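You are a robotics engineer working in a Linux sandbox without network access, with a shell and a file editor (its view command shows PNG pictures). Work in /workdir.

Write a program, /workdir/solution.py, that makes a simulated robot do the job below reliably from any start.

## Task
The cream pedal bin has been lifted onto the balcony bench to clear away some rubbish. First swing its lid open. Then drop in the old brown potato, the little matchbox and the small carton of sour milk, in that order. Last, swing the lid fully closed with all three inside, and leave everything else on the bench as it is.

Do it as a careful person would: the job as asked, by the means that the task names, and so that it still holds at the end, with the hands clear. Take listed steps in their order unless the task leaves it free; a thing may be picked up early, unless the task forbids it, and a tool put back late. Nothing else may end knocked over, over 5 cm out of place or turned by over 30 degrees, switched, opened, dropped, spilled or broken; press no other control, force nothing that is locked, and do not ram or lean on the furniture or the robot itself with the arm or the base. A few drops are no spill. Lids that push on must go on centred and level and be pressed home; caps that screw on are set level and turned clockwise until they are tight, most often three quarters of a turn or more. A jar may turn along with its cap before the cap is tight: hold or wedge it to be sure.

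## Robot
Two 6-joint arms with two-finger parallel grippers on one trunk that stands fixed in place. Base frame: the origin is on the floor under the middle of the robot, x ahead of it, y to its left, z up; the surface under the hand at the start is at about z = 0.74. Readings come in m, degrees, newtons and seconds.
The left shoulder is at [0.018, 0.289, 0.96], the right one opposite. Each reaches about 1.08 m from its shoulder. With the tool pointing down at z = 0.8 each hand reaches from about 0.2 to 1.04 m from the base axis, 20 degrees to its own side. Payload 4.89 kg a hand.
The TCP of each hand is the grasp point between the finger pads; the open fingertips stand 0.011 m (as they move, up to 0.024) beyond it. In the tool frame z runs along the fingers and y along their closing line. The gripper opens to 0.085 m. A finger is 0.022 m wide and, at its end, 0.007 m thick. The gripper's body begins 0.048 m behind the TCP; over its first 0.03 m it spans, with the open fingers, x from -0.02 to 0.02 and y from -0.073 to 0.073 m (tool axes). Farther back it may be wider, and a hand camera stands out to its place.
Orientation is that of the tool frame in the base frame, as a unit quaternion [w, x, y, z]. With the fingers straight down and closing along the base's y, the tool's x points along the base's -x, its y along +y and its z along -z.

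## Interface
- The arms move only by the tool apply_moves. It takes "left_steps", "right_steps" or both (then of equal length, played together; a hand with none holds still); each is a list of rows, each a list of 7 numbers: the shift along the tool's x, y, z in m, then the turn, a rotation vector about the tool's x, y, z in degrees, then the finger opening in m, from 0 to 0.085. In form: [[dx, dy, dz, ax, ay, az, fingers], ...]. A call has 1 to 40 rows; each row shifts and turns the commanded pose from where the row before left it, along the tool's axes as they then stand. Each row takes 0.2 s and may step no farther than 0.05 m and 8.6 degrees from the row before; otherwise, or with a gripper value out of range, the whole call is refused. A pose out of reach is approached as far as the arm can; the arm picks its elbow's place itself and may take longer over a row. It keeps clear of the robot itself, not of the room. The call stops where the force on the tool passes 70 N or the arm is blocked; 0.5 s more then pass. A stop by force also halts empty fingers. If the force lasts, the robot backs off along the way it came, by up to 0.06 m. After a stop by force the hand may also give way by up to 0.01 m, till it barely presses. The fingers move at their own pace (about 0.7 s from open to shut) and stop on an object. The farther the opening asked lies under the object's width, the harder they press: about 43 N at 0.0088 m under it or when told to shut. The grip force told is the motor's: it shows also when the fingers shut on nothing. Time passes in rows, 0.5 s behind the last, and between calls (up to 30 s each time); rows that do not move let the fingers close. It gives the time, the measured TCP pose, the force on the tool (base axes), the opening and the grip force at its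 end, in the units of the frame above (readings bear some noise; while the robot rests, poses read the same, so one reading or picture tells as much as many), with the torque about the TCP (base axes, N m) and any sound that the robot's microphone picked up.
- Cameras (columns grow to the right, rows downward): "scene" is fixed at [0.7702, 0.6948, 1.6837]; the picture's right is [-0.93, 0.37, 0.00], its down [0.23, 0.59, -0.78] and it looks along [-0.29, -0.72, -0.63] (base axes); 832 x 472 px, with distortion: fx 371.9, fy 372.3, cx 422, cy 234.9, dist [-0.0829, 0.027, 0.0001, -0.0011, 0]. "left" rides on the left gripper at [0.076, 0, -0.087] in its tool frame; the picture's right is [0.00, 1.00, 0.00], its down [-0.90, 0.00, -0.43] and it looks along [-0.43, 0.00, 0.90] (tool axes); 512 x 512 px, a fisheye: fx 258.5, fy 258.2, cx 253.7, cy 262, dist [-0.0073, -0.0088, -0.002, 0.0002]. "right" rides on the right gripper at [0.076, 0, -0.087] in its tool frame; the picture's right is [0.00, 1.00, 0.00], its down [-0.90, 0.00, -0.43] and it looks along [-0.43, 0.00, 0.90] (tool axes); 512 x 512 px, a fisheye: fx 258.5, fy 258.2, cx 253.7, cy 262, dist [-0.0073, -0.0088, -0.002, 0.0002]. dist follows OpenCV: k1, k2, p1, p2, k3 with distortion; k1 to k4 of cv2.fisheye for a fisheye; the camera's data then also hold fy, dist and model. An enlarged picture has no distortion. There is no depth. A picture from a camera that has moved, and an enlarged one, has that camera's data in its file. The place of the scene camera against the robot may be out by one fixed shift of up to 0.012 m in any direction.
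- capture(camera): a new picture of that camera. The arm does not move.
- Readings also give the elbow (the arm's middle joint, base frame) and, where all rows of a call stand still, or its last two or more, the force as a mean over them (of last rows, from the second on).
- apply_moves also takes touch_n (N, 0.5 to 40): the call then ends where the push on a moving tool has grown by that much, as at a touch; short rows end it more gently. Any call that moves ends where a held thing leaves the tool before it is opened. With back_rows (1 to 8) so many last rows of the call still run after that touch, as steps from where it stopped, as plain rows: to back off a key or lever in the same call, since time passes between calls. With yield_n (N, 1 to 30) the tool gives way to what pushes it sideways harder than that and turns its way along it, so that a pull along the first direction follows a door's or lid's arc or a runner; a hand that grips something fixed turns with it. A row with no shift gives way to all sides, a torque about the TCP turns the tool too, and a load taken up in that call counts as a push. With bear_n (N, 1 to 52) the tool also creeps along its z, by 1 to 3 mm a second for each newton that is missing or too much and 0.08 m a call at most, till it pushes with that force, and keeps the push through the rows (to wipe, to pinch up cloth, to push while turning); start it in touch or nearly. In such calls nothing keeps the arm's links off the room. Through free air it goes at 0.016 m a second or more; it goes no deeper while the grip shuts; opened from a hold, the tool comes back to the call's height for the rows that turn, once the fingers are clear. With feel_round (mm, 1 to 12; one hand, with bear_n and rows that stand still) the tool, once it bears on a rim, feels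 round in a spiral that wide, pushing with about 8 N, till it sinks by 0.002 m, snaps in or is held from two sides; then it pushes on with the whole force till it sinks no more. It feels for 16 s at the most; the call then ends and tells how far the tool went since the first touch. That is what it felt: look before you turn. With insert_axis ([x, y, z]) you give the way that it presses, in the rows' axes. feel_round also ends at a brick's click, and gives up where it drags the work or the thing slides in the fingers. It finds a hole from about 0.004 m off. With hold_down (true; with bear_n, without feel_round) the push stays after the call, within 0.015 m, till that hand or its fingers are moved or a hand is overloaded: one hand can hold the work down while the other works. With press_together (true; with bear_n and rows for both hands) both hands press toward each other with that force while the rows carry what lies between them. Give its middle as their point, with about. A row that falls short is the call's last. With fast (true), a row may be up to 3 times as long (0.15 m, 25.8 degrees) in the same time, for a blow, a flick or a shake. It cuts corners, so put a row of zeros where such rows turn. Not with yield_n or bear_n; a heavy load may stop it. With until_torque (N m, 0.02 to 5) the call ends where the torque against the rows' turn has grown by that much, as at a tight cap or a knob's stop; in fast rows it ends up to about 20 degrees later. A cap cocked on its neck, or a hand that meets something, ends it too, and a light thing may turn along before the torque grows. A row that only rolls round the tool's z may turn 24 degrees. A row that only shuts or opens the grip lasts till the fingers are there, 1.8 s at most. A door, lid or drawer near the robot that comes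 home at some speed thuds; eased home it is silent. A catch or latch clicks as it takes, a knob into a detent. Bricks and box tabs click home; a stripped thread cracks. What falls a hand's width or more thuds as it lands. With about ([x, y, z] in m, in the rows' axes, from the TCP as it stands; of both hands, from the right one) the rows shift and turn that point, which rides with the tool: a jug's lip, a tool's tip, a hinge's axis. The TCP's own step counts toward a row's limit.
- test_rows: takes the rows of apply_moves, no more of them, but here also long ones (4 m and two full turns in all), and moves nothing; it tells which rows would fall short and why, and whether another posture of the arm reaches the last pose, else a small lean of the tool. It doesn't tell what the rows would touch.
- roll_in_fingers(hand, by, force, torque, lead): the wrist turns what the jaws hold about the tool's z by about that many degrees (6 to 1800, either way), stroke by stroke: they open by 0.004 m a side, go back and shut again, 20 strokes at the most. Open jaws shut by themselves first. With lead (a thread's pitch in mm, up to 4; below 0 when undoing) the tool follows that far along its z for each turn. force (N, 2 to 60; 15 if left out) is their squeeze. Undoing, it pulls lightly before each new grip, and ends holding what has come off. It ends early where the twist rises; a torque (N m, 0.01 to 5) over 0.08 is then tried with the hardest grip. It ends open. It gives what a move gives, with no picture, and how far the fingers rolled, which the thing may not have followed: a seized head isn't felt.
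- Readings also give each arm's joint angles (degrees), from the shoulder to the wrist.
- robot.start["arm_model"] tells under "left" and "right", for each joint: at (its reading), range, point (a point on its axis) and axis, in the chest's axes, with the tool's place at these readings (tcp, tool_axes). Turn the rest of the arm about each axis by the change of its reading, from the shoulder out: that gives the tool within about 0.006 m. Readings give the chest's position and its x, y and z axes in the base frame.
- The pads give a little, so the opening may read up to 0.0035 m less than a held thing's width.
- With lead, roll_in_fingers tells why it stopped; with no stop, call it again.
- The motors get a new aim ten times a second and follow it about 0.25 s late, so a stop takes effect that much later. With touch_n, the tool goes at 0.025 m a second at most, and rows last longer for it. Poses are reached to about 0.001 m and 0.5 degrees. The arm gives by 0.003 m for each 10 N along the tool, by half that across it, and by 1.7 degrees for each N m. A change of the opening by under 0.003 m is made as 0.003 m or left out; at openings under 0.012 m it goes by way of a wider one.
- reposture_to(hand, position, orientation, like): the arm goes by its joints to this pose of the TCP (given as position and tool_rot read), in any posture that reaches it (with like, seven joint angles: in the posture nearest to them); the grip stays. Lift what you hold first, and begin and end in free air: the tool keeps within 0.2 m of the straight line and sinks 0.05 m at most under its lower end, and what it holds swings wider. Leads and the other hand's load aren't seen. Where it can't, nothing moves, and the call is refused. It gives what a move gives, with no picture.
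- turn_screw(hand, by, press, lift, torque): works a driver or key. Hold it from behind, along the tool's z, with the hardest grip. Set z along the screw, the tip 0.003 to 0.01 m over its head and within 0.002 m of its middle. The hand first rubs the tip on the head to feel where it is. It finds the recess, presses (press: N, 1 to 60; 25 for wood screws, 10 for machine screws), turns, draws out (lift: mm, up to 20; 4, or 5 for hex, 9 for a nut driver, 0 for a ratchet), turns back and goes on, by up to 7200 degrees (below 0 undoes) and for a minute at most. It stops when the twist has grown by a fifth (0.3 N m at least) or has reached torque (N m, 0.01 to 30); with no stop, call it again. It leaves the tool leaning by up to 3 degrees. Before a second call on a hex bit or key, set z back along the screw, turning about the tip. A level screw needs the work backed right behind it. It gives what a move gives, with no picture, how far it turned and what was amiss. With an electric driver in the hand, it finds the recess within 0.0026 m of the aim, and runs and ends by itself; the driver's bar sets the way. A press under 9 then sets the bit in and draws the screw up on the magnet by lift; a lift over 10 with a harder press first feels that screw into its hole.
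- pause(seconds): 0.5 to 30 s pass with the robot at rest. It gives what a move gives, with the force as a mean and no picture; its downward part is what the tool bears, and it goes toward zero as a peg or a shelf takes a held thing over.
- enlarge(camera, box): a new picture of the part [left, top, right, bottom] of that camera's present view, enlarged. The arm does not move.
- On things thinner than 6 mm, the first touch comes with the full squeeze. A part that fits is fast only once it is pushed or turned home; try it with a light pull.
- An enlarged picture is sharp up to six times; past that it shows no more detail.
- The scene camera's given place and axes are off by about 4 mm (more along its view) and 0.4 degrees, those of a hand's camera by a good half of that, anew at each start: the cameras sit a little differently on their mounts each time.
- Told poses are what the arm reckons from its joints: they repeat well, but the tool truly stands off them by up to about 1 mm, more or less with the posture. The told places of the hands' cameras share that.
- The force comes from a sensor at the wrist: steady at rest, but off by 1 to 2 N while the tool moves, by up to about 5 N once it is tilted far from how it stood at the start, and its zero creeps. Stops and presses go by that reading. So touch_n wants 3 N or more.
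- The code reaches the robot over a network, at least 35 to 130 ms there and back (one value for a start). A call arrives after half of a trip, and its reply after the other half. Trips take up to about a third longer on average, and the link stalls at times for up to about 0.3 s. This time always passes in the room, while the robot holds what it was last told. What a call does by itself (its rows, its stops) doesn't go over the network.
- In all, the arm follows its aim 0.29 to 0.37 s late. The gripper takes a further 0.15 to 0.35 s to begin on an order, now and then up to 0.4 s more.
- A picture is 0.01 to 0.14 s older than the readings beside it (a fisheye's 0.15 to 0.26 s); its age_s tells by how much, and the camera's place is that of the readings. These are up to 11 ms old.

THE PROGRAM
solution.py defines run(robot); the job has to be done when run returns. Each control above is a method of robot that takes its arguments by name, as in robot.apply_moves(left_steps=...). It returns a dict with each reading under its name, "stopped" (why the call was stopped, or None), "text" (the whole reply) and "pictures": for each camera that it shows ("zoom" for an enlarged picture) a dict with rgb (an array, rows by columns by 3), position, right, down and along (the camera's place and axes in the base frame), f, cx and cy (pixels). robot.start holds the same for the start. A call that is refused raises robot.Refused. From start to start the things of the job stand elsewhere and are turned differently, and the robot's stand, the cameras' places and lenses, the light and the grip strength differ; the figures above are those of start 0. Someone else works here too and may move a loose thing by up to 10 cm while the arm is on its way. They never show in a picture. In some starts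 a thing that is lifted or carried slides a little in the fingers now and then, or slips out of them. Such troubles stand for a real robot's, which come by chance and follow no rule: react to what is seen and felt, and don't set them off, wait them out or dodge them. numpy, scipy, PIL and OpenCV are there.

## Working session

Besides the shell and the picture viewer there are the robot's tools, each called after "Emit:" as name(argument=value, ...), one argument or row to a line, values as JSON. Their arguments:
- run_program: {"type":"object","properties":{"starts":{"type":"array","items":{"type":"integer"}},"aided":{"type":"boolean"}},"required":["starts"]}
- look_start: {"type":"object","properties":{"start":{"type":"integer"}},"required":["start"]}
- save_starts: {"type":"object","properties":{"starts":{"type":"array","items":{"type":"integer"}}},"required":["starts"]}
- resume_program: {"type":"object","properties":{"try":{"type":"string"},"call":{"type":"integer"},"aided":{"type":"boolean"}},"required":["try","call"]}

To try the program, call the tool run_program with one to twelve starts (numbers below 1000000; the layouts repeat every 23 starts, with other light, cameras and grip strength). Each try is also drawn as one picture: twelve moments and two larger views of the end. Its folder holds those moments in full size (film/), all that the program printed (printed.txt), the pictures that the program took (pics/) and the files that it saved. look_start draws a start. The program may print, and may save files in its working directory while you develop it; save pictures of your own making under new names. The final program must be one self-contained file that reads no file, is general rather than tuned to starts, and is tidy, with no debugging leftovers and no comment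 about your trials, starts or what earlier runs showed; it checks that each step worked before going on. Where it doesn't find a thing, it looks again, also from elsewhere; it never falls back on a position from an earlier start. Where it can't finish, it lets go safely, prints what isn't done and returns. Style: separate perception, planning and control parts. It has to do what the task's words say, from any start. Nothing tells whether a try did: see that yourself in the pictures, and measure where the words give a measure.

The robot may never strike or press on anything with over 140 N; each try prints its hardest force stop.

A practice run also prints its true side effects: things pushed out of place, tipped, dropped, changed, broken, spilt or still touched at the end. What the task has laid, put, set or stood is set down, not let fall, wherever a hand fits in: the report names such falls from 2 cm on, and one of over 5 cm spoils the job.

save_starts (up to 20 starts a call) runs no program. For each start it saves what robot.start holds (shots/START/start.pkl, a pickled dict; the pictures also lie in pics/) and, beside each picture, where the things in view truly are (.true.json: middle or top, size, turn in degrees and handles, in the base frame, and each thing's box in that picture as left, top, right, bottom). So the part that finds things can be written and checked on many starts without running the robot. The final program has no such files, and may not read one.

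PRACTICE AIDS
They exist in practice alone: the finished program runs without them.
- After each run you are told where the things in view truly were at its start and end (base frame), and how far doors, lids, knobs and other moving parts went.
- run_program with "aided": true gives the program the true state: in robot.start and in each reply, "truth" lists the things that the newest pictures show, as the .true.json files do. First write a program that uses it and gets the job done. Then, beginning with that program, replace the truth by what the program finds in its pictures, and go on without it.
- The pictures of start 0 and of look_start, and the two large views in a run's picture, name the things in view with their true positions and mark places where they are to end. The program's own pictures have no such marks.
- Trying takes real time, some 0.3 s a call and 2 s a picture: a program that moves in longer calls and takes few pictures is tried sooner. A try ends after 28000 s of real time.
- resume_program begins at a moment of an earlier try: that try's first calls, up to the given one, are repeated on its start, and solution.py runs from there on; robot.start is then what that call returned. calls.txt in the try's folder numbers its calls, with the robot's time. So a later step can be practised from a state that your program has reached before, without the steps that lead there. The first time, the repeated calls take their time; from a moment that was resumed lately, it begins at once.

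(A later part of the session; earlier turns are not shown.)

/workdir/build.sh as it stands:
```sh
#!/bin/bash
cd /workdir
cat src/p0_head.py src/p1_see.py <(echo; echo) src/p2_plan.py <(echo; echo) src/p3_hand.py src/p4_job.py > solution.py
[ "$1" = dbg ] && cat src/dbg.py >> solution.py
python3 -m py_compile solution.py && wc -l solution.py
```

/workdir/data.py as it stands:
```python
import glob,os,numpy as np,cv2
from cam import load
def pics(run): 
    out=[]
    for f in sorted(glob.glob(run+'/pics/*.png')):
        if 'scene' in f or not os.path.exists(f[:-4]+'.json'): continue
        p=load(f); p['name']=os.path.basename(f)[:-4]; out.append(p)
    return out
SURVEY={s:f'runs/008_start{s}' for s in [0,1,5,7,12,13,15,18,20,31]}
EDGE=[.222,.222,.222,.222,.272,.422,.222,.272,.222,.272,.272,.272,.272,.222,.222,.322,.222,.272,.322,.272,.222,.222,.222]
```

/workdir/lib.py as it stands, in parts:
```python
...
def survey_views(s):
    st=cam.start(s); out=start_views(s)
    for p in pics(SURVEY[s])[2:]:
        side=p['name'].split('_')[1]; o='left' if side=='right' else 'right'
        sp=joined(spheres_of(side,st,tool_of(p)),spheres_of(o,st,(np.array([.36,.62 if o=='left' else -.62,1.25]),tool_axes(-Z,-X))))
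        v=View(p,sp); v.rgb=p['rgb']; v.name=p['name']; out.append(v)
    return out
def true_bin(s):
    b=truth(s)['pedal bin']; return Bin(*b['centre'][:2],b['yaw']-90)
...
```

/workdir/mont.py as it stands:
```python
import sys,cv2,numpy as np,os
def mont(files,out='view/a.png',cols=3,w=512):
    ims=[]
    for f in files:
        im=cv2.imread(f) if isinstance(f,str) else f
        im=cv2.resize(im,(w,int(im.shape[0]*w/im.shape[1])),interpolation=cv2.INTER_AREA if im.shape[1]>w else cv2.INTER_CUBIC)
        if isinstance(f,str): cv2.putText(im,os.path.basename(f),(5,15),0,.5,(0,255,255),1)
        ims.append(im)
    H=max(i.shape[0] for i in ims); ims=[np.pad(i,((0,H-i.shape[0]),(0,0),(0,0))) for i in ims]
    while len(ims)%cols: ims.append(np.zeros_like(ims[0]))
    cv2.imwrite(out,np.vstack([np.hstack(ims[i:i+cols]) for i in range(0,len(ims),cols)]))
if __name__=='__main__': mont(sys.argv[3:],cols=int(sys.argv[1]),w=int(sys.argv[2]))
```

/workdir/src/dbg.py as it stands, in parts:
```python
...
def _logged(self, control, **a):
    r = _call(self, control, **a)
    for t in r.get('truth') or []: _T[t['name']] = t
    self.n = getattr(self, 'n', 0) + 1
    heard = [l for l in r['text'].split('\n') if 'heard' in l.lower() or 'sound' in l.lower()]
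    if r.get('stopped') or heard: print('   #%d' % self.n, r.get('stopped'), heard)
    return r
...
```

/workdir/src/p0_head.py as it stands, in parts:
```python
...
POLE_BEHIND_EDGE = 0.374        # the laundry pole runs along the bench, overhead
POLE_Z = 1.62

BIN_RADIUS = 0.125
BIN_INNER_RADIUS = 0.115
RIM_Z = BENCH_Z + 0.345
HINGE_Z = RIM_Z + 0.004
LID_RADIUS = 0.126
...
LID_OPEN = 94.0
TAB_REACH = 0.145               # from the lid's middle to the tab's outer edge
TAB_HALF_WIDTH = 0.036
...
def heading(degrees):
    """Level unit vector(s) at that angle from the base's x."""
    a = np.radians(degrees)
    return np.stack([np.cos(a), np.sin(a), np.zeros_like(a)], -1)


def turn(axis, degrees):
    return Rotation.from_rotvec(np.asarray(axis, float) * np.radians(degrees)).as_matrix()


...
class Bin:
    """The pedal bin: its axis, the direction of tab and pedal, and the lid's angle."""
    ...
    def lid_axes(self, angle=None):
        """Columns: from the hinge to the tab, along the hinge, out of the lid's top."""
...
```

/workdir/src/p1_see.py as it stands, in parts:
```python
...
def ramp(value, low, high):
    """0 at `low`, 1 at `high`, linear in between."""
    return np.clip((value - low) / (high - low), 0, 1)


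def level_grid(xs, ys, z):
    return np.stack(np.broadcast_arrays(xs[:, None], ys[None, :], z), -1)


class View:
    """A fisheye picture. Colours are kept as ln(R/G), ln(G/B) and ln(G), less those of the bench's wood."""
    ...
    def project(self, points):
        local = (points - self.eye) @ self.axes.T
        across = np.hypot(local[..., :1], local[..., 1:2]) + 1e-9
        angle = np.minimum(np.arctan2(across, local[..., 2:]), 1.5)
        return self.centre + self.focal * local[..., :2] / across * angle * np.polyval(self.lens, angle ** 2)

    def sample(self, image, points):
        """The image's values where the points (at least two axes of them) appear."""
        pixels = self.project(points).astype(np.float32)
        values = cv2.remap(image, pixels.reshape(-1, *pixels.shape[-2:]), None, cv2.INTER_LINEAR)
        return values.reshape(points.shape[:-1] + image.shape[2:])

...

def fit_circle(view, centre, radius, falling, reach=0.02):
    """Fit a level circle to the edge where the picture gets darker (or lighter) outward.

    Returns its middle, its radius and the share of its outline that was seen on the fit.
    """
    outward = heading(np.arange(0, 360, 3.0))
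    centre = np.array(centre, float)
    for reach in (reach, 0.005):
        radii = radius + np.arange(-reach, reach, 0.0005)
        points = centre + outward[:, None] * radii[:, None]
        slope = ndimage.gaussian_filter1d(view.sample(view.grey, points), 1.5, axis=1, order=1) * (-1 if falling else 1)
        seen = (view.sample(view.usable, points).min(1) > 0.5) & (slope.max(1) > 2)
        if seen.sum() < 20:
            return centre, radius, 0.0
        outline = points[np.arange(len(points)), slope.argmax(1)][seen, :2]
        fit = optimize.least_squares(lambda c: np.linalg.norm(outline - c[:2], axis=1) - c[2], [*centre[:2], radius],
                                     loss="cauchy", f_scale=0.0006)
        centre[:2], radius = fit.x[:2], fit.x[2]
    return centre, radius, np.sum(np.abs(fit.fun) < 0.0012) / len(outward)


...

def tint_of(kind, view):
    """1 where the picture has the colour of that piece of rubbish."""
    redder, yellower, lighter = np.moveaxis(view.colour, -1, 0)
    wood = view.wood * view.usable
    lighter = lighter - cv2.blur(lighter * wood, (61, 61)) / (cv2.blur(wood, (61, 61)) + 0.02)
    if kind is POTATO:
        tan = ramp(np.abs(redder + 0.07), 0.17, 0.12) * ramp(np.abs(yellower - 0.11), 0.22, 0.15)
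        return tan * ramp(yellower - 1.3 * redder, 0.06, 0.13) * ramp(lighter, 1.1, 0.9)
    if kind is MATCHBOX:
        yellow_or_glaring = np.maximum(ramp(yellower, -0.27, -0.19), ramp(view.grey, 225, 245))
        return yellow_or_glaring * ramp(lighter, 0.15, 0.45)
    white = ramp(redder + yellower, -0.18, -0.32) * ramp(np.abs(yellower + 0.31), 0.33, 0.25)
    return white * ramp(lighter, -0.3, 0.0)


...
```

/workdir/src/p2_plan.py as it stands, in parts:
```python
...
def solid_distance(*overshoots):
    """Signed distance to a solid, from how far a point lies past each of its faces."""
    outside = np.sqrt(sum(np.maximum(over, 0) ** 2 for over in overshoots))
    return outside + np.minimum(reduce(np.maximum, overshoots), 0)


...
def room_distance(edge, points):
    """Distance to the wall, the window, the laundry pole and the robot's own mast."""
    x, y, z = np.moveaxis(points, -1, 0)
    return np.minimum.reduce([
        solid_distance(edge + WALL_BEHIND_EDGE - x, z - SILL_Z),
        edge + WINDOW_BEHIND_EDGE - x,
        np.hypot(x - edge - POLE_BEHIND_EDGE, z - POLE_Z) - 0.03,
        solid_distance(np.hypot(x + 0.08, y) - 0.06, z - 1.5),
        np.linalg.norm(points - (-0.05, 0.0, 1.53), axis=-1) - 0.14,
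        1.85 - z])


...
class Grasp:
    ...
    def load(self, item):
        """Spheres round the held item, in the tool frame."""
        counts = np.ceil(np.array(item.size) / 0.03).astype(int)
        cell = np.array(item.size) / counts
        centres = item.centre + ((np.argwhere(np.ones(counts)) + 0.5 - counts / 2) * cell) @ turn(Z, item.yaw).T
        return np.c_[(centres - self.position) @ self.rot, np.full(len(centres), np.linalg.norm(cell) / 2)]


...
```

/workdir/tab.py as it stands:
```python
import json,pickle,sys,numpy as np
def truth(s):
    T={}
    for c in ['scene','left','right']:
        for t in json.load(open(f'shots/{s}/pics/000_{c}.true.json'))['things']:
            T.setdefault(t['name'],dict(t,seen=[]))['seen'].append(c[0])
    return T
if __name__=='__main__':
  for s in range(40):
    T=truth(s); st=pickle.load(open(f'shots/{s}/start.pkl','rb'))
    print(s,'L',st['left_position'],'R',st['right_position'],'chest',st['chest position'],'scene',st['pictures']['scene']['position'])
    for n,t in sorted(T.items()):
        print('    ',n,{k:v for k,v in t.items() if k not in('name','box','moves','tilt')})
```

Emit:
run_program(
  starts=[2],
  aided=true,
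)

```text
start 2: the program ran to its end; ended at 7 s after 3 calls; force stops 0; side effects: none; picture: runs/009_start2/film.png
truly, at the start (base frame, m): pedal bin lid middle [0.652, 0.069, 1.103], turned to -0.0 degrees (shut 0.0, open 94.0); potato middle [0.373, 0.003, 0.766], turned 59.0 degrees; pedal bin middle [0.653, 0.069, 0.912], turned -94.0 degrees; matches box middle [0.403, 0.267, 0.748], turned -148.0 degrees; milk box middle [0.483, -0.269, 0.795], turned 43.0 degrees
truly, at the end (base frame, m): pedal bin lid middle [0.652, 0.069, 1.103], turned to -0.0 degrees (shut 0.0, open 94.0); potato middle [0.373, 0.003, 0.766], turned 59.0 degrees; pedal bin middle [0.653, 0.069, 0.912], turned -94.0 degrees; matches box middle [0.403, 0.267, 0.748], turned -148.0 degrees; milk box middle [0.483, -0.269, 0.795], turned 43.0 degrees; peg ring sixth ring peg middle [0.585, 0.84, 1.305], turned to -0.0 degrees (shut 0.0, open 24.0); peg ring seventh ring peg middle [0.668, 0.864, 1.305], turned to -0.0 degrees (shut 0.0, open 24.0); peg ring middle [0.59, 0.98, 1.457], turned 90.0 degrees
truly, parts that move: pedal bin lid turns from 0 (shut) to 94 (open) degrees: -0 at the start, -0 to -0 on the way, -0 at the end; peg ring sixth ring peg turns from 0 (shut) to 24 (open) degrees: -0 at the start, -0 to -0 on the way, -0 at the end; peg ring seventh ring peg turns from 0 (shut) to 24 (open) degrees: -0 at the start, -0 to -0 on the way, -0 at the end
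Traceback (most recent call last):
  File "solution.py", line 1310, in run
    try: _run(robot)
         ~~~~^^^^^^^
  File "solution.py", line 1263, in run
    Job(robot).do()
    ~~~~~~~~~~~~~^^
  File "solution.py", line 1249, in do
    views = self.survey(self.get_bearings())
  File "solution.py", line 1156, in survey
    view = self.look([hand], np.array([self.edge + behind, y, EYE_Z]),
  File "solution.py", line 1137, in look
    return self.view(hand)
           ~~~~~~~~~^^^^^^
  File "solution.py", line 1303, in _saved
    pickle.dump((self.link.readings['pictures'][hand.side], joined(*(e.spheres for e in self.hands)), tuple(vars(self.bin).values()), self.edge, dict(_T)), open('view_%03d.pkl' % self.link.n, 'wb'))
                 ~~~~~~~~~~~~~~~~~~~~~~~~~~~~~~^^^^^^^^^^^
KeyError: 'right'

cpu 1
```

```bash
cd /workdir && python3 - <<'EOF'
s=open('src/dbg.py').read()
s=s.replace("    self.n = getattr","    if control == 'capture': self.pic = r['pictures'][a['camera']]\n    self.n = getattr").replace("self.link.readings['pictures'][hand.side]","self.link.pic")
open('src/dbg.py','w').write(s)
s=open('src/p2_plan.py').read()
s=s.replace('''"""Distance to the wall, the window, the laundry pole and the robot's own mast."""''','''"""Distance to the wall, the window, the laundry pole, what hangs from it, and the robot's own mast."""''')
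s=s.replace('''        solid_distance(np.hypot(x + 0.08, y)''','''        solid_distance(HANGER_FROM_Y - y, np.abs(x - edge - POLE_BEHIND_EDGE) - 0.2, HANGER_Z - z),
        solid_distance(np.hypot(x + 0.08, y)''')
open('src/p2_plan.py','w').write(s)
s=open('src/p0_head.py').read()
s=s.replace("POLE_Z = 1.62\n","POLE_Z = 1.62\nHANGER_FROM_Y = 0.76            # a peg ring hangs from it beyond the bench's left end\nHANGER_Z = 1.25\n")
open('src/p0_head.py','w').write(s)
EOF
./build.sh dbg; wc -l src/p*.py
```

```text
1316 solution.py
  146 src/p0_head.py
  353 src/p1_see.py
  454 src/p2_plan.py
  114 src/p3_hand.py
  195 src/p4_job.py
 1262 total
```

Emit:
run_program(
  starts=[2],
  aided=true,
)

```text
start 2: the program ran to its end; ended at 243 s after 68 calls; force stops 0; side effects: none; picture: runs/010_start2/film.png
truly, at the start (base frame, m): pedal bin lid middle [0.652, 0.069, 1.103], turned to -0.0 degrees (shut 0.0, open 94.0); potato middle [0.373, 0.003, 0.766], turned 59.0 degrees; pedal bin middle [0.653, 0.069, 0.912], turned -94.0 degrees; matches box middle [0.403, 0.267, 0.748], turned -148.0 degrees; milk box middle [0.483, -0.269, 0.795], turned 43.0 degrees
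truly, at the end (base frame, m): pedal bin lid middle [0.8, 0.058, 1.214], turned to 94.0 degrees (shut 0.0, open 94.0); pedal bin middle [0.653, 0.069, 0.912], turned -94.0 degrees; milk box middle [0.278, -0.216, 0.77], turned -46.0 degrees; clothes peg middle [0.579, -0.224, 0.749], turned 89.0 degrees; clothes peg middle [0.604, -0.21, 0.749], turned 89.0 degrees; clothes peg middle [0.629, -0.215, 0.749], turned 90.0 degrees; clothes peg middle [0.578, -0.292, 0.749], turned 90.0 degrees; clothes peg middle [0.356, -0.29, 0.745], turned 131.0 degrees; clothes peg middle [0.604, -0.281, 0.749], turned 91.0 degrees; pedal middle [0.503, 0.081, 0.779], turned to -0.0 degrees (shut 0.0, open 6.0); clothes peg middle [0.655, -0.217, 0.749], turned 91.0 degrees; clothes peg middle [0.629, -0.283, 0.749], turned 92.0 degrees; stone bean mill runner stone middle [0.55, -0.85, 0.941], turned to 0.0 degrees (shut 0.0, open 360.0); mill water cup middle [0.46, -0.42, 0.783], turned 90.0 degrees; peg basket middle [0.65, -0.28, 0.765], turned 90.0 degrees; clothes peg middle [0.68, -0.211, 0.749], turned 90.0 degrees
truly, parts that move: pedal bin lid turns from 0 (shut) to 94 (open) degrees: -0 at the start, -0 to 94 on the way, 94 at the end; peg ring sixth ring peg turns from 0 (shut) to 24 (open) degrees: -0 at the start, -0 to -0 on the way, -0 at the end; peg ring seventh ring peg turns from 0 (shut) to 24 (open) degrees: -0 at the start, -0 to -0 on the way, -0 at the end; stone bean mill runner stone turns from 0 (shut) to 360 (open) degrees: 0 at the start, 0 to 0 on the way, 0 at the end; peg ring fifth ring peg turns from 0 (shut) to 24 (open) degrees: -0 at the start, -0 to -0 on the way, -0 at the end; pedal turns from 0 (shut) to 6 (open) degrees: -0 at the start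, -0 to -0 on the way, -0 at the end; second balcony window slides from 0 (shut) to 588 (open) mm: 0 at the start, 0 to 0 on the way, 0 at the end; iron heat dial turns from 0 (shut) to 270 (open) degrees: 0 at the start, 0 to 0 on the way, 0 at the end
  find potato 9 ('potato', [0.368, 0.0, 0.766], 48, 'm0.80', ([-5.0, -3.0, 0.0], -11))
  find matchbox 9 ('matchb', [0.401, 0.266, 0.748], 33, 'm0.76', ([-2.0, -1.0, 0.0], 1))
  find milk carton 9 ('milk c', [0.478, -0.272, 0.795], 45, 'm0.92', ([-5.0, -3.0, 0.0], 2))
bin #20 [0.652, 0.069, 176.0, 0.0] ([0.653, 0.069], -184.0) -0.0
bin #29 [0.652, 0.069, 176.0, 92.0] ([0.653, 0.069], -184.0) 94.0
  grasp #34 left tilt 0 w 0.058 o 0.085
  find potato 1 ('potato', [0.369, -0.001, 0.766], 48, 'm0.89', ([-4.0, -4.0, 0.0], -11))
  grip #40 True ask 0.0460 0.0571 30.2
   #44 None ['heard: thud']
  grasp #47 left tilt 0 w 0.036 o 0.066
  find matchbox 1 ('matchb', [0.402, 0.266, 0.748], 33, 'm0.84', ([-1.0, -1.0, 0.0], 1))
  grip #53 True ask 0.0320 0.0355 9.8
  grasp #60 left tilt 0 w 0.040 o 0.070
  find milk carton 1 ('milk c', [0.481, -0.271, 0.795], 42, 'm0.99', ([-2.0, -2.0, 0.0], -1))
  grip #66 True ask 0.0360 0.0393 8.2
   #68 stopped in row 24 (left hand): the held thing left the tool; the commanded pose is now the measured one ['heard: thud']
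Traceback (most recent call last):
  File "solution.py", line 1314, in run
    try: _run(robot)
         ~~~~^^^^^^^
  File "solution.py", line 1266, in run
    Job(robot).do()
    ~~~~~~~~~~~~~^^
  File "solution.py", line 1257, in do
    self.drop_in(*self.pick_up(kind))
    ~~~~~~~~~~~~^^^^^^^^^^^^^^^^^^^^^
  File "solution.py", line 1244, in drop_in
    self.go(hand, planner, hand.arm.joints(drop.entry, drop.rot))
    ~~~~~~~^^^^^^^^^^^^^^^^^^^^^^^^^^^^^^^^^^^^^^^^^^^^^^^^^^^^^^
  File "solution.py", line 1111, in go
    self.travel(hand, planner, goal)
    ~~~~~~~~~~~^^^^^^^^^^^^^^^^^^^^^
  File "solution.py", line 1118, in travel
    check(hand.along(route))
    ~~~~~^^^^^^^^^^^^^^^^^^^
  File "solution.py", line 964, in check
    raise Trouble(stopped)
<run_path>.Trouble: stopped in row 24 (left hand): the held thing left the tool; the commanded pose is now the measured one

cpu 39
```

View /workdir/runs/010_start2/film.png

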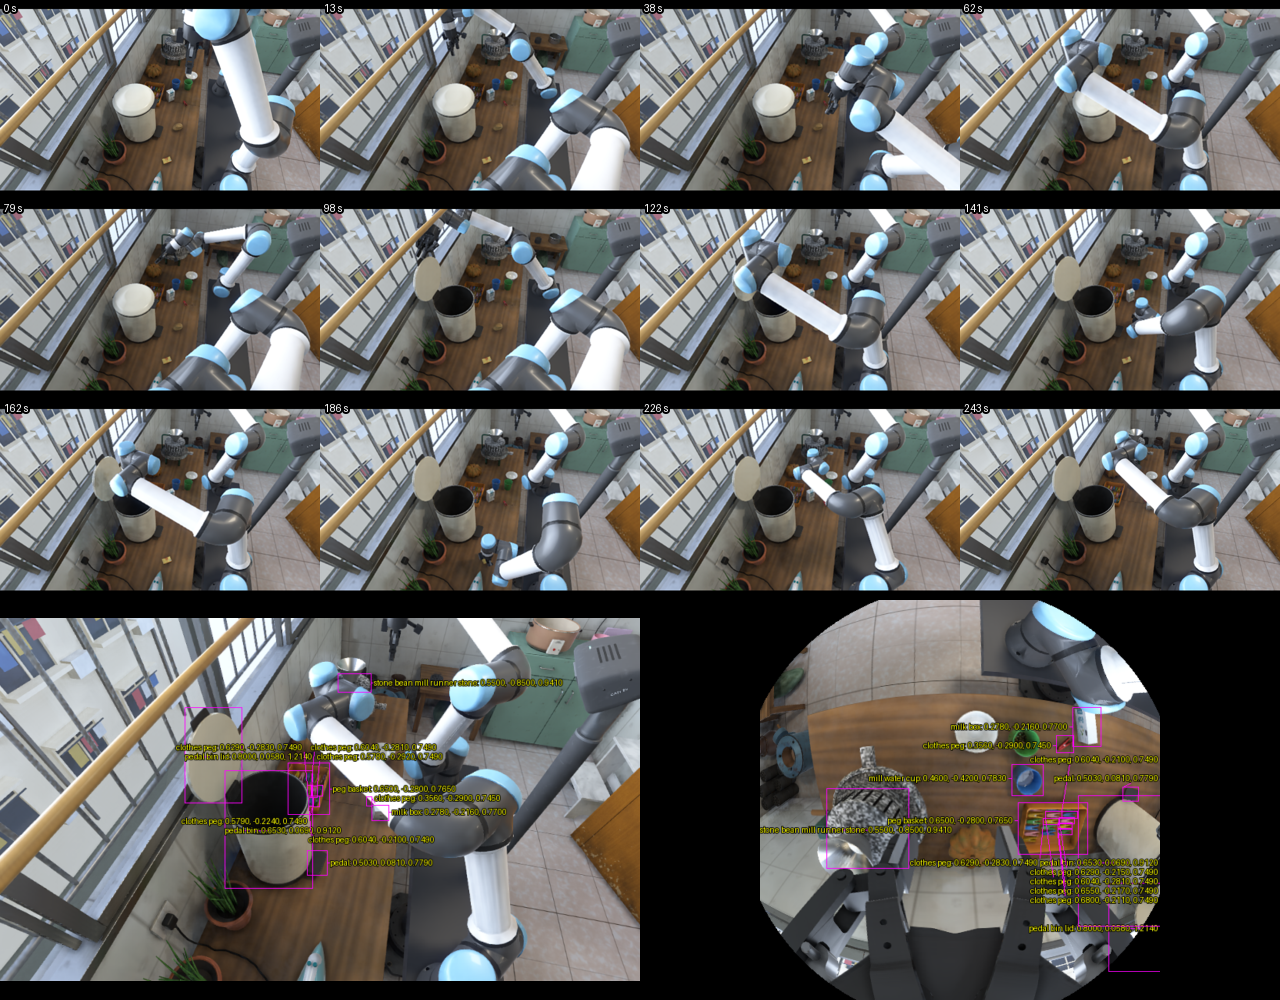

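```bash
cd /workdir && ls runs/010_start2 runs/010_start2/pics | tr '\n' ' '; tail -12 runs/010_start2/calls.txt; python3 mont.py 4 400 $(ls runs/010_start2/pics/*.png | tail -9)
```

```text
runs/010_start2: calls.txt film film.png pics printed.txt solution.py view_003.pkl view_005.pkl view_007.pkl view_009.pkl view_012.pkl view_014.pkl view_016.pkl view_018.pkl view_020.pkl view_031.pkl view_034.pkl view_037.pkl view_047.pkl view_050.pkl view_060.pkl view_063.pkl  runs/010_start2/pics: 000_left.json 000_left.png 000_right.json 000_right.png 000_scene.json 000_scene.png 004_right.json 004_right.png 007_right.json 007_right.png 009_right.json 009_right.png 012_right.json 012_right.png 015_left.json 015_left.png 018_left.json 018_left.png 021_left.json 021_left.png 024_left.json 024_left.png 027_left.json 027_left.png 043_right.json 043_right.png 048_left.json 048_left.png 052_left.json 052_left.png 065_left.json 065_left.png 069_left.json 069_left.png 082_left.json 082_left.png 085_left.json 085_left.png 57 204.6 s apply_moves
58 207.6 s apply_moves
59 214.3 s apply_moves
60 214.4 s capture
61 219.0 s apply_moves
62 223.8 s apply_moves
63 223.9 s capture
64 226.1 s apply_moves
65 231.8 s apply_moves
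66 233.6 s apply_moves
67 236.0 s apply_moves
68 243.3 s apply_moves
```

View /workdir/view/a.png

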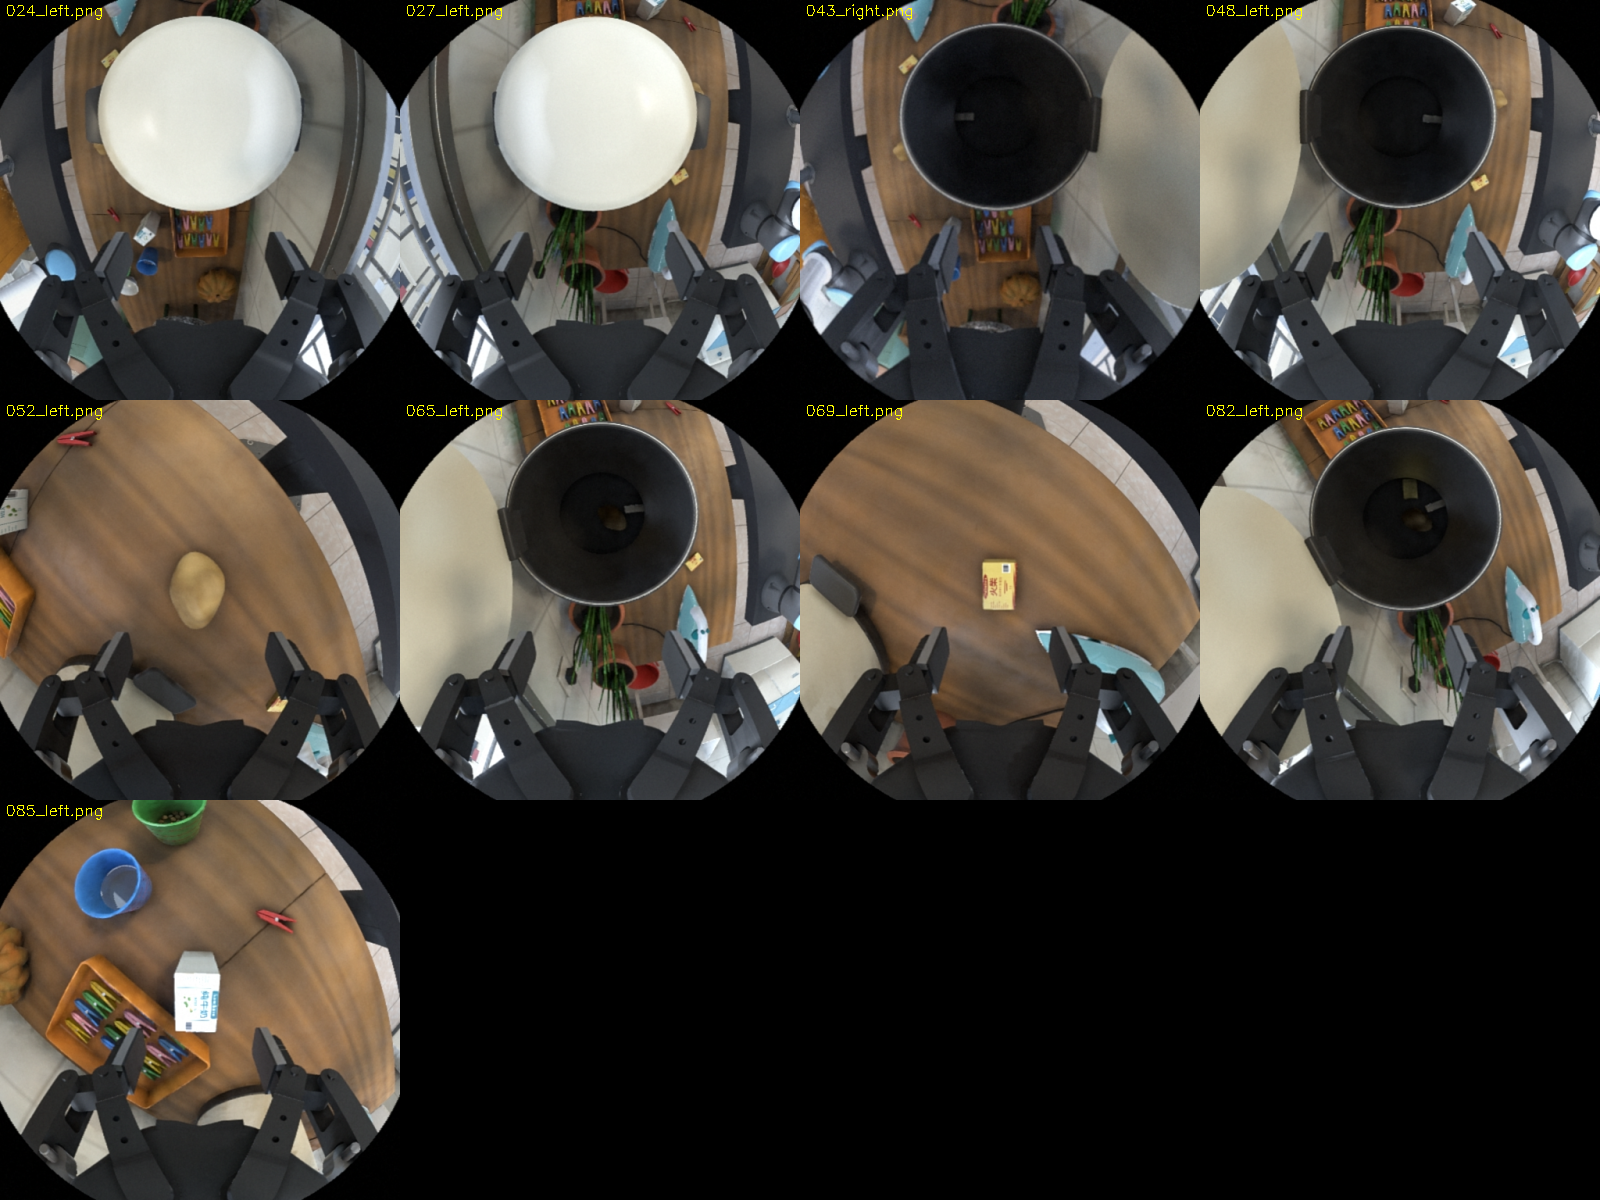

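```bash
cd /workdir && cat >> lib.py <<'EOF'
def saved(path):
    pic,sp,b,e,T=pickle.load(open(path,'rb')); v=View(pic,sp); v.rgb=pic['rgb']; v.name=path; v.bin=Bin(*b); v.edge=e; v.T=T; return v
EOF
cat > t13.py <<'EOF'
from lib import *
ims=[]
for n in (31,34,47,60):
    v=saved('runs/010_start2/view_%03d.pkl'%n); B=v.bin
    for z in (1.085,):
        print(fit_circle(v,[B.x+.004,B.y-.005,z],.12,False), B, v.eye)
    g=level_grid(B.x+np.arange(-.14,.14,.0007),B.y+np.arange(-.14,.14,.0007),.77)
    ims.append(np.clip(v.sample(v.rgb,g)[...,::-1]*4.,0,255).astype(np.uint8))
for n in (31,34,47,60):
    v=saved('runs/010_start2/view_%03d.pkl'%n); B=v.bin
    im=v.rgb[...,::-1].copy(); ax=B.lid_axes(94.)
    P=B.hinge+LID_RADIUS*ax[:,0]+(LID_RADIUS*heading(np.arange(0,360,10.))-.002*Z)@ax.T
    for p in v.project(P[None])[0]: cv2.circle(im,tuple(int(x) for x in p),1,(0,0,255),-1)
    ims.append(im)
mont(ims,cols=4,w=400)
EOF
python3 t13.py
```

```text
(array([0.65167966, 0.07173974, 1.085     ]), np.float64(0.11946899480706458), np.float64(0.9)) Bin(x=np.float64(0.6524870442115394), y=np.float64(0.06854219890332819), facing=np.float64(176.0), lid=92.0) [0.6513 0.0678 1.3286]
(array([0.65248979, 0.0673137 , 1.085     ]), np.float64(0.11781540799368659), np.float64(0.9333333333333333)) Bin(x=np.float64(0.6524870442115394), y=np.float64(0.06854219890332819), facing=np.float64(176.0), lid=92.0) [0.6529 0.0695 1.3311]
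(array([0.65226664, 0.06731291, 1.085     ]), np.float64(0.11800429520960917), np.float64(0.9166666666666666)) Bin(x=np.float64(0.6524870442115394), y=np.float64(0.06854219890332819), facing=np.float64(176.0), lid=92.0) [0.6516 0.0684 1.33  ]
(array([0.65146794, 0.06715378, 1.085     ]), np.float64(0.11817136271910508), np.float64(0.9166666666666666)) Bin(x=np.float64(0.6524870442115394), y=np.float64(0.06854219890332819), facing=np.float64(176.0), lid=92.0) [0.6525 0.0682 1.3303]
```

View /workdir/view/a.png

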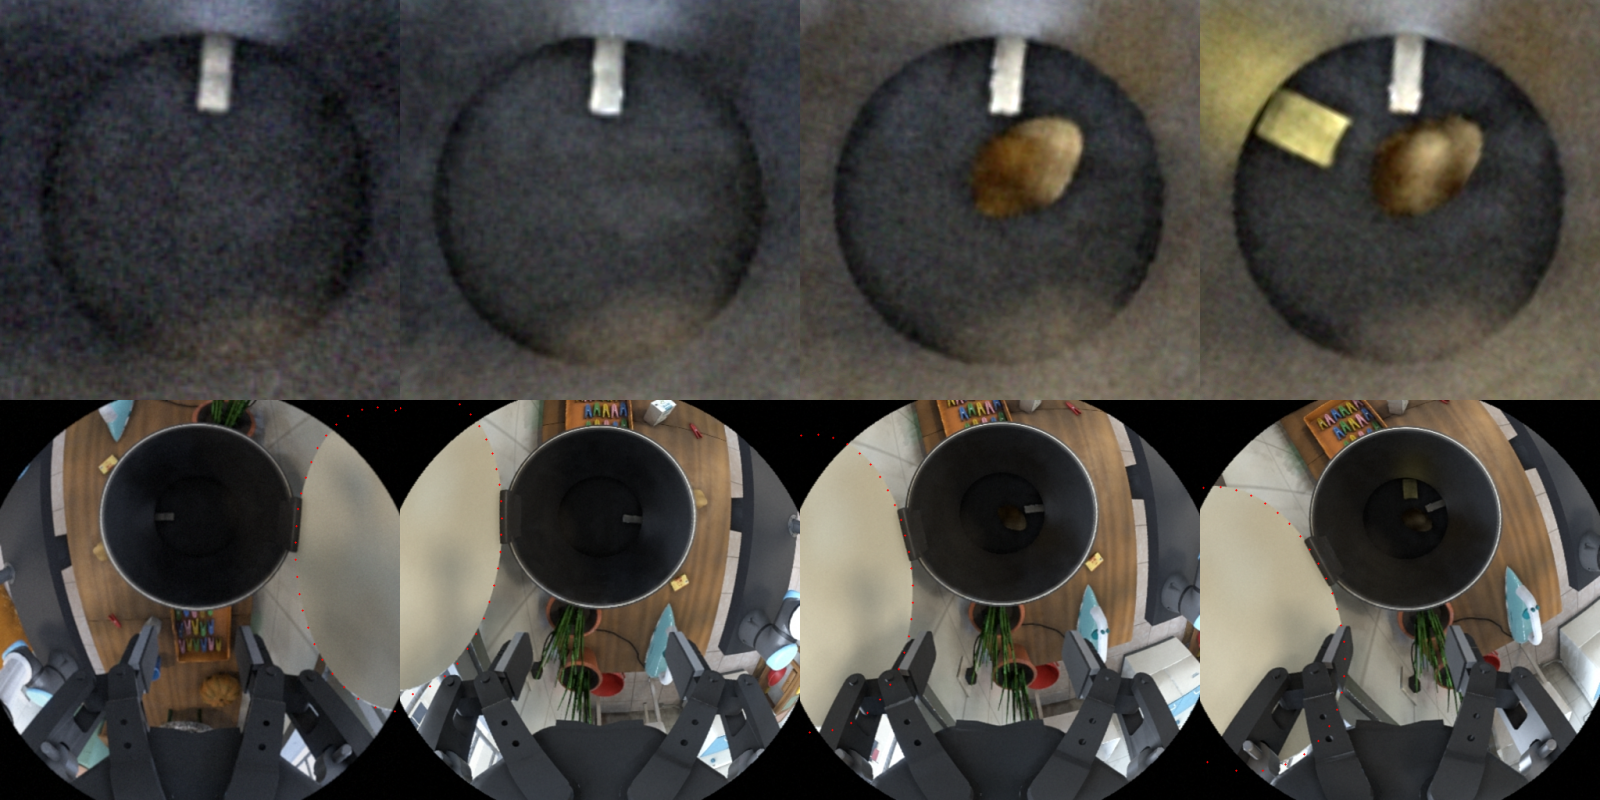

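```bash
cd /workdir && python3 - <<'EOF'
s=open('src/p1_see.py').read()
a=s.index('def fit_circle'); b=s.index('def tint_of')
s=s[:a]+'''def fit_mouth(view, guess):
    """The round top of the bin, from above: the light lid or, with that open, the dark mouth.

    Returns whether it is the lid, its middle, and its apparent radius as a share of the true one; or None.
    """
    offsets = np.arange(-0.3, 0.301, 0.005)
    grid = level_grid(guess.x + offsets, guess.y + offsets, RIM_Z)
    radius = np.hypot(*np.mgrid[-32:33, -32:33]) * 0.005
    disc, ring = np.float32(radius < BIN_INNER_RADIUS), np.float32(np.abs(radius - BIN_RADIUS - 0.015) < 0.01)
    seen = view.sample(view.usable, grid)
    light = view.sample(view.colour[..., 2], grid) * seen
    contrast = cv2.matchTemplate(light, disc / disc.sum() - ring / ring.sum(), cv2.TM_CCORR)
    i, j = np.unravel_index(np.argmax(np.abs(contrast)), contrast.shape)
    is_lid = contrast[i, j] > 0
    true_radius, z = (LID_RADIUS, HINGE_Z + 0.005) if is_lid else (BIN_INNER_RADIUS + 0.003, RIM_Z)
    circle = np.r_[grid[32 + i, 32 + j, :2], true_radius]
    outward = heading(np.arange(0, 360, 3.0))
    for reach in (0.014, 0.004):
        points = np.r_[circle[:2], z] + outward[:, None] * (circle[2] + np.arange(-reach, reach, 0.0005))[:, None]
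        slope = ndimage.gaussian_filter1d(view.sample(view.colour[..., 2], points), 1.5, axis=1, order=1)
        slope *= -1 if is_lid else 1
        clear = (view.sample(view.usable, points).min(1) > 0.5) & (slope.max(1) > 0.015)
        if clear.mean() < 0.4:
            return None
        outline = points[np.arange(len(points)), slope.argmax(1)][clear, :2]
        fit = optimize.least_squares(lambda c: np.linalg.norm(outline - c[:2], axis=1) - c[2], circle,
                                     loss="cauchy", f_scale=0.0006)
        circle = fit.x
    if np.sum(np.abs(fit.fun) < 0.0012) < 0.45 * len(outward) or abs(circle[2] - true_radius) > 0.008:
        return None
    return is_lid, np.r_[circle[:2], z], circle[2] / true_radius


def edge_contrast(view, inside, outside):
    """The colours at the inner points, and how clearly (0 to 1) and whether each pair of points is seen to differ."""
    colours = [view.sample(view.colour, points) for points in (inside, outside)]
    seen = view.sample(view.usable, outside) * view.sample(view.usable, inside)
    return colours[0], np.tanh(np.linalg.norm((colours[1] - colours[0]) * (2, 2, 1), axis=-1) / 0.25) * seen, seen


def find_tab(views, x, y):
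    """Direction of the shut lid's tab, an evenly grey plate beside the lid; None if there is no clear one."""
    facings = np.arange(0.0, 360.0)
    front, side = heading(facings)[:, None], heading(facings + 90)[:, None]
    outline = np.array([(TAB_REACH, v, 1, 0) for v in np.linspace(-0.026, 0.026, 12)]
                       + [(u, s * (TAB_HALF_WIDTH - 0.17 * (u - 0.13)), 0, s)
                          for s in (-1, 1) for u in np.linspace(0.127, 0.139, 4)])
    inside, outside = ((x, y, HINGE_Z + 0.005) + front * spots[:, :1] + side * spots[:, 1:]
                       for spots in (outline[:, :2] + step * outline[:, 2:] for step in (-0.003, 0.003)))
    score, weight = 0.0, 0.2
    for view in views:
        colour, contrast, seen = edge_contrast(view, inside, outside)
        plate = np.median(colour, axis=1, keepdims=True)
        even = ramp(np.linalg.norm((colour - plate) * (2, 2, 1), axis=-1), 0.5, 0.1)
        grey = ramp(np.abs(plate[..., 0] + 0.32), 0.22, 0.14)
        score, weight = score + np.mean(even * grey * contrast, axis=1), weight + seen.mean(1)
    score = ndimage.gaussian_filter1d(score / weight, 1.0, mode="wrap")
    best = np.argmax(score)
    next_best = score[np.abs((facings - facings[best] + 180) % 360 - 180) > 25].max()
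    return Bin(x, y, facings[best]) if score[best] > max(0.4, next_best + 0.08) else None


def find_open_lid(views, x, y):
    """The open bin whose lid's outline fits the views best; None if none fits."""
    angles = np.arange(82.0, LID_OPEN + 1.5)
    round_lid = heading(np.arange(0, 360, 4.0))

    def fit(facing):
        candidate = Bin(x, y, facing)
        axes = candidate.lid_axes(angles)
        inside, outside = (candidate.hinge + (LID_RADIUS * X + (LID_RADIUS + step) * round_lid - 0.002 * Z)
                           @ np.swapaxes(axes, 1, 2) for step in (-0.004, 0.004))
        score, weight = 0.0, 5.0
        for view in views:
            colour, contrast, seen = edge_contrast(view, inside, outside)
            cream = ramp(np.abs(colour[..., 0] + 0.22), 0.2, 0.12) * ramp(colour[..., 2], -0.5, -0.1)
            score, weight = score + np.sum(cream * contrast, axis=1), weight + seen.sum(1)
        return np.max(score / weight), facing, angles[np.argmax(score / weight)]

    _, roughly, _ = max(map(fit, np.arange(0.0, 360.0, 2.0)))
    score, facing, angle = max(map(fit, roughly + np.arange(-2.0, 2.1, 0.5)))
    print("    lid fit %.2f" % score)
    return Bin(x, y, facing, min(angle, LID_OPEN)) if score > 0.4 else None


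def fit_bin(top_views, side_views, guess):
    """The bin, shut or open, from views from above; None if it isn't seen clearly."""
    fits = [(view, *fit) for view in top_views if (fit := fit_mouth(view, guess))]
    if not fits or len({is_lid for _, is_lid, _, _ in fits}) > 1:
        return None
    middle = np.mean([centre for _, _, centre, _ in fits], axis=0)
    if any(np.linalg.norm(centre - middle) > 0.01 for _, _, centre, _ in fits):
        return None
    for view, _, centre, scale in fits:
        view.eye = middle + (view.eye - centre) / scale         # takes out the camera's own error
    views = [view for view, *_ in fits]
    if fits[0][1]:
        return find_tab(3 * views + list(side_views), *middle[:2])
    return find_open_lid(views, *middle[:2])


def bin_contents(view, pedal_bin):
    """A plan of the open bin's floor: how many times lighter than the bare floor each spot is."""
    offsets = np.arange(-0.11, 0.111, 0.002)
    plan = level_grid(offsets, offsets, 0.03)
    light = view.sample(cv2.GaussianBlur(view.grey, (0, 0), 1.0), pedal_bin.foot + plan @ turn(Z, pedal_bin.facing).T) + 2
    floor = np.linalg.norm(plan[..., :2], axis=-1) < 0.11
    return light / np.quantile(light[floor], 0.25) * floor


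def something_added(before, after):
    lighter = (after > 1.8) & (after > 1.4 * ndimage.maximum_filter(before, 5))
    print("    added %d" % ndimage.binary_opening(lighter, np.ones((3, 3))).sum())
    return ndimage.binary_opening(lighter, np.ones((3, 3))).sum() > 60


'''+s[b:]
open('src/p1_see.py','w').write(s)
EOF
cat > t14.py <<'EOF'
from lib import *
for s in SURVEY:
    V=survey_views(s); B=true_bin(s)
    v=min(V,key=lambda v:np.linalg.norm(v.eye-B.foot-.6*Z))
    b=fit_bin([v],V,replace(B,x=B.x+.07,y=B.y-.07)); print(s,b and np.round([1e3*(b.x-B.x),1e3*(b.y-B.y),(b.facing-B.facing+180)%360-180,b.lid],1))
W=[saved('runs/010_start2/view_%03d.pkl'%n) for n in (31,34,47,60)]
t=time.time()
for vs in ([W[0],W[1]],[W[2]],[W[3]],[W[0]]): print(fit_bin(vs,[],replace(W[0].bin,x=.6)),time.time()-t)
C=[bin_contents(v,v.bin) for v in W]
print([something_added(a,b) for a,b in zip(C,C[1:])],something_added(C[1],C[0]))
EOF
python3 t14.py
```

```text
0 [-4.6  1.4  0.   0. ]
1 [ 0.5  1.3 -1.   0. ]
5 [ 1.6 -0.5 -1.   0. ]
7 [-0.  -0.5  0.   0. ]
12 [ 1.4 -1.3  0.   0. ]
13 [-4.  -0.9 -1.   0. ]
15 [-4.1  1.   1.   0. ]
18 [-0.9  3.5  0.   0. ]
20 [-1.5 -1.6  0.   0. ]
31 [-0.2  3.9  0.   0. ]
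    lid fit 0.68
Bin(x=np.float64(0.6527413144934309), y=np.float64(0.06738825360269476), facing=np.float64(176.0), lid=94.0) 0.3050692081451416
    lid fit 0.56
Bin(x=np.float64(0.6524027781593195), y=np.float64(0.06738733064478282), facing=np.float64(176.0), lid=94.0) 0.5997962951660156
    lid fit 0.53
Bin(x=np.float64(0.6516034939852251), y=np.float64(0.06720643337551459), facing=np.float64(176.0), lid=94.0) 0.8155183792114258
None 0.8370208740234375
    added 0
    added 312
    added 618
    added 0
[np.False_, np.True_, np.True_] False
```

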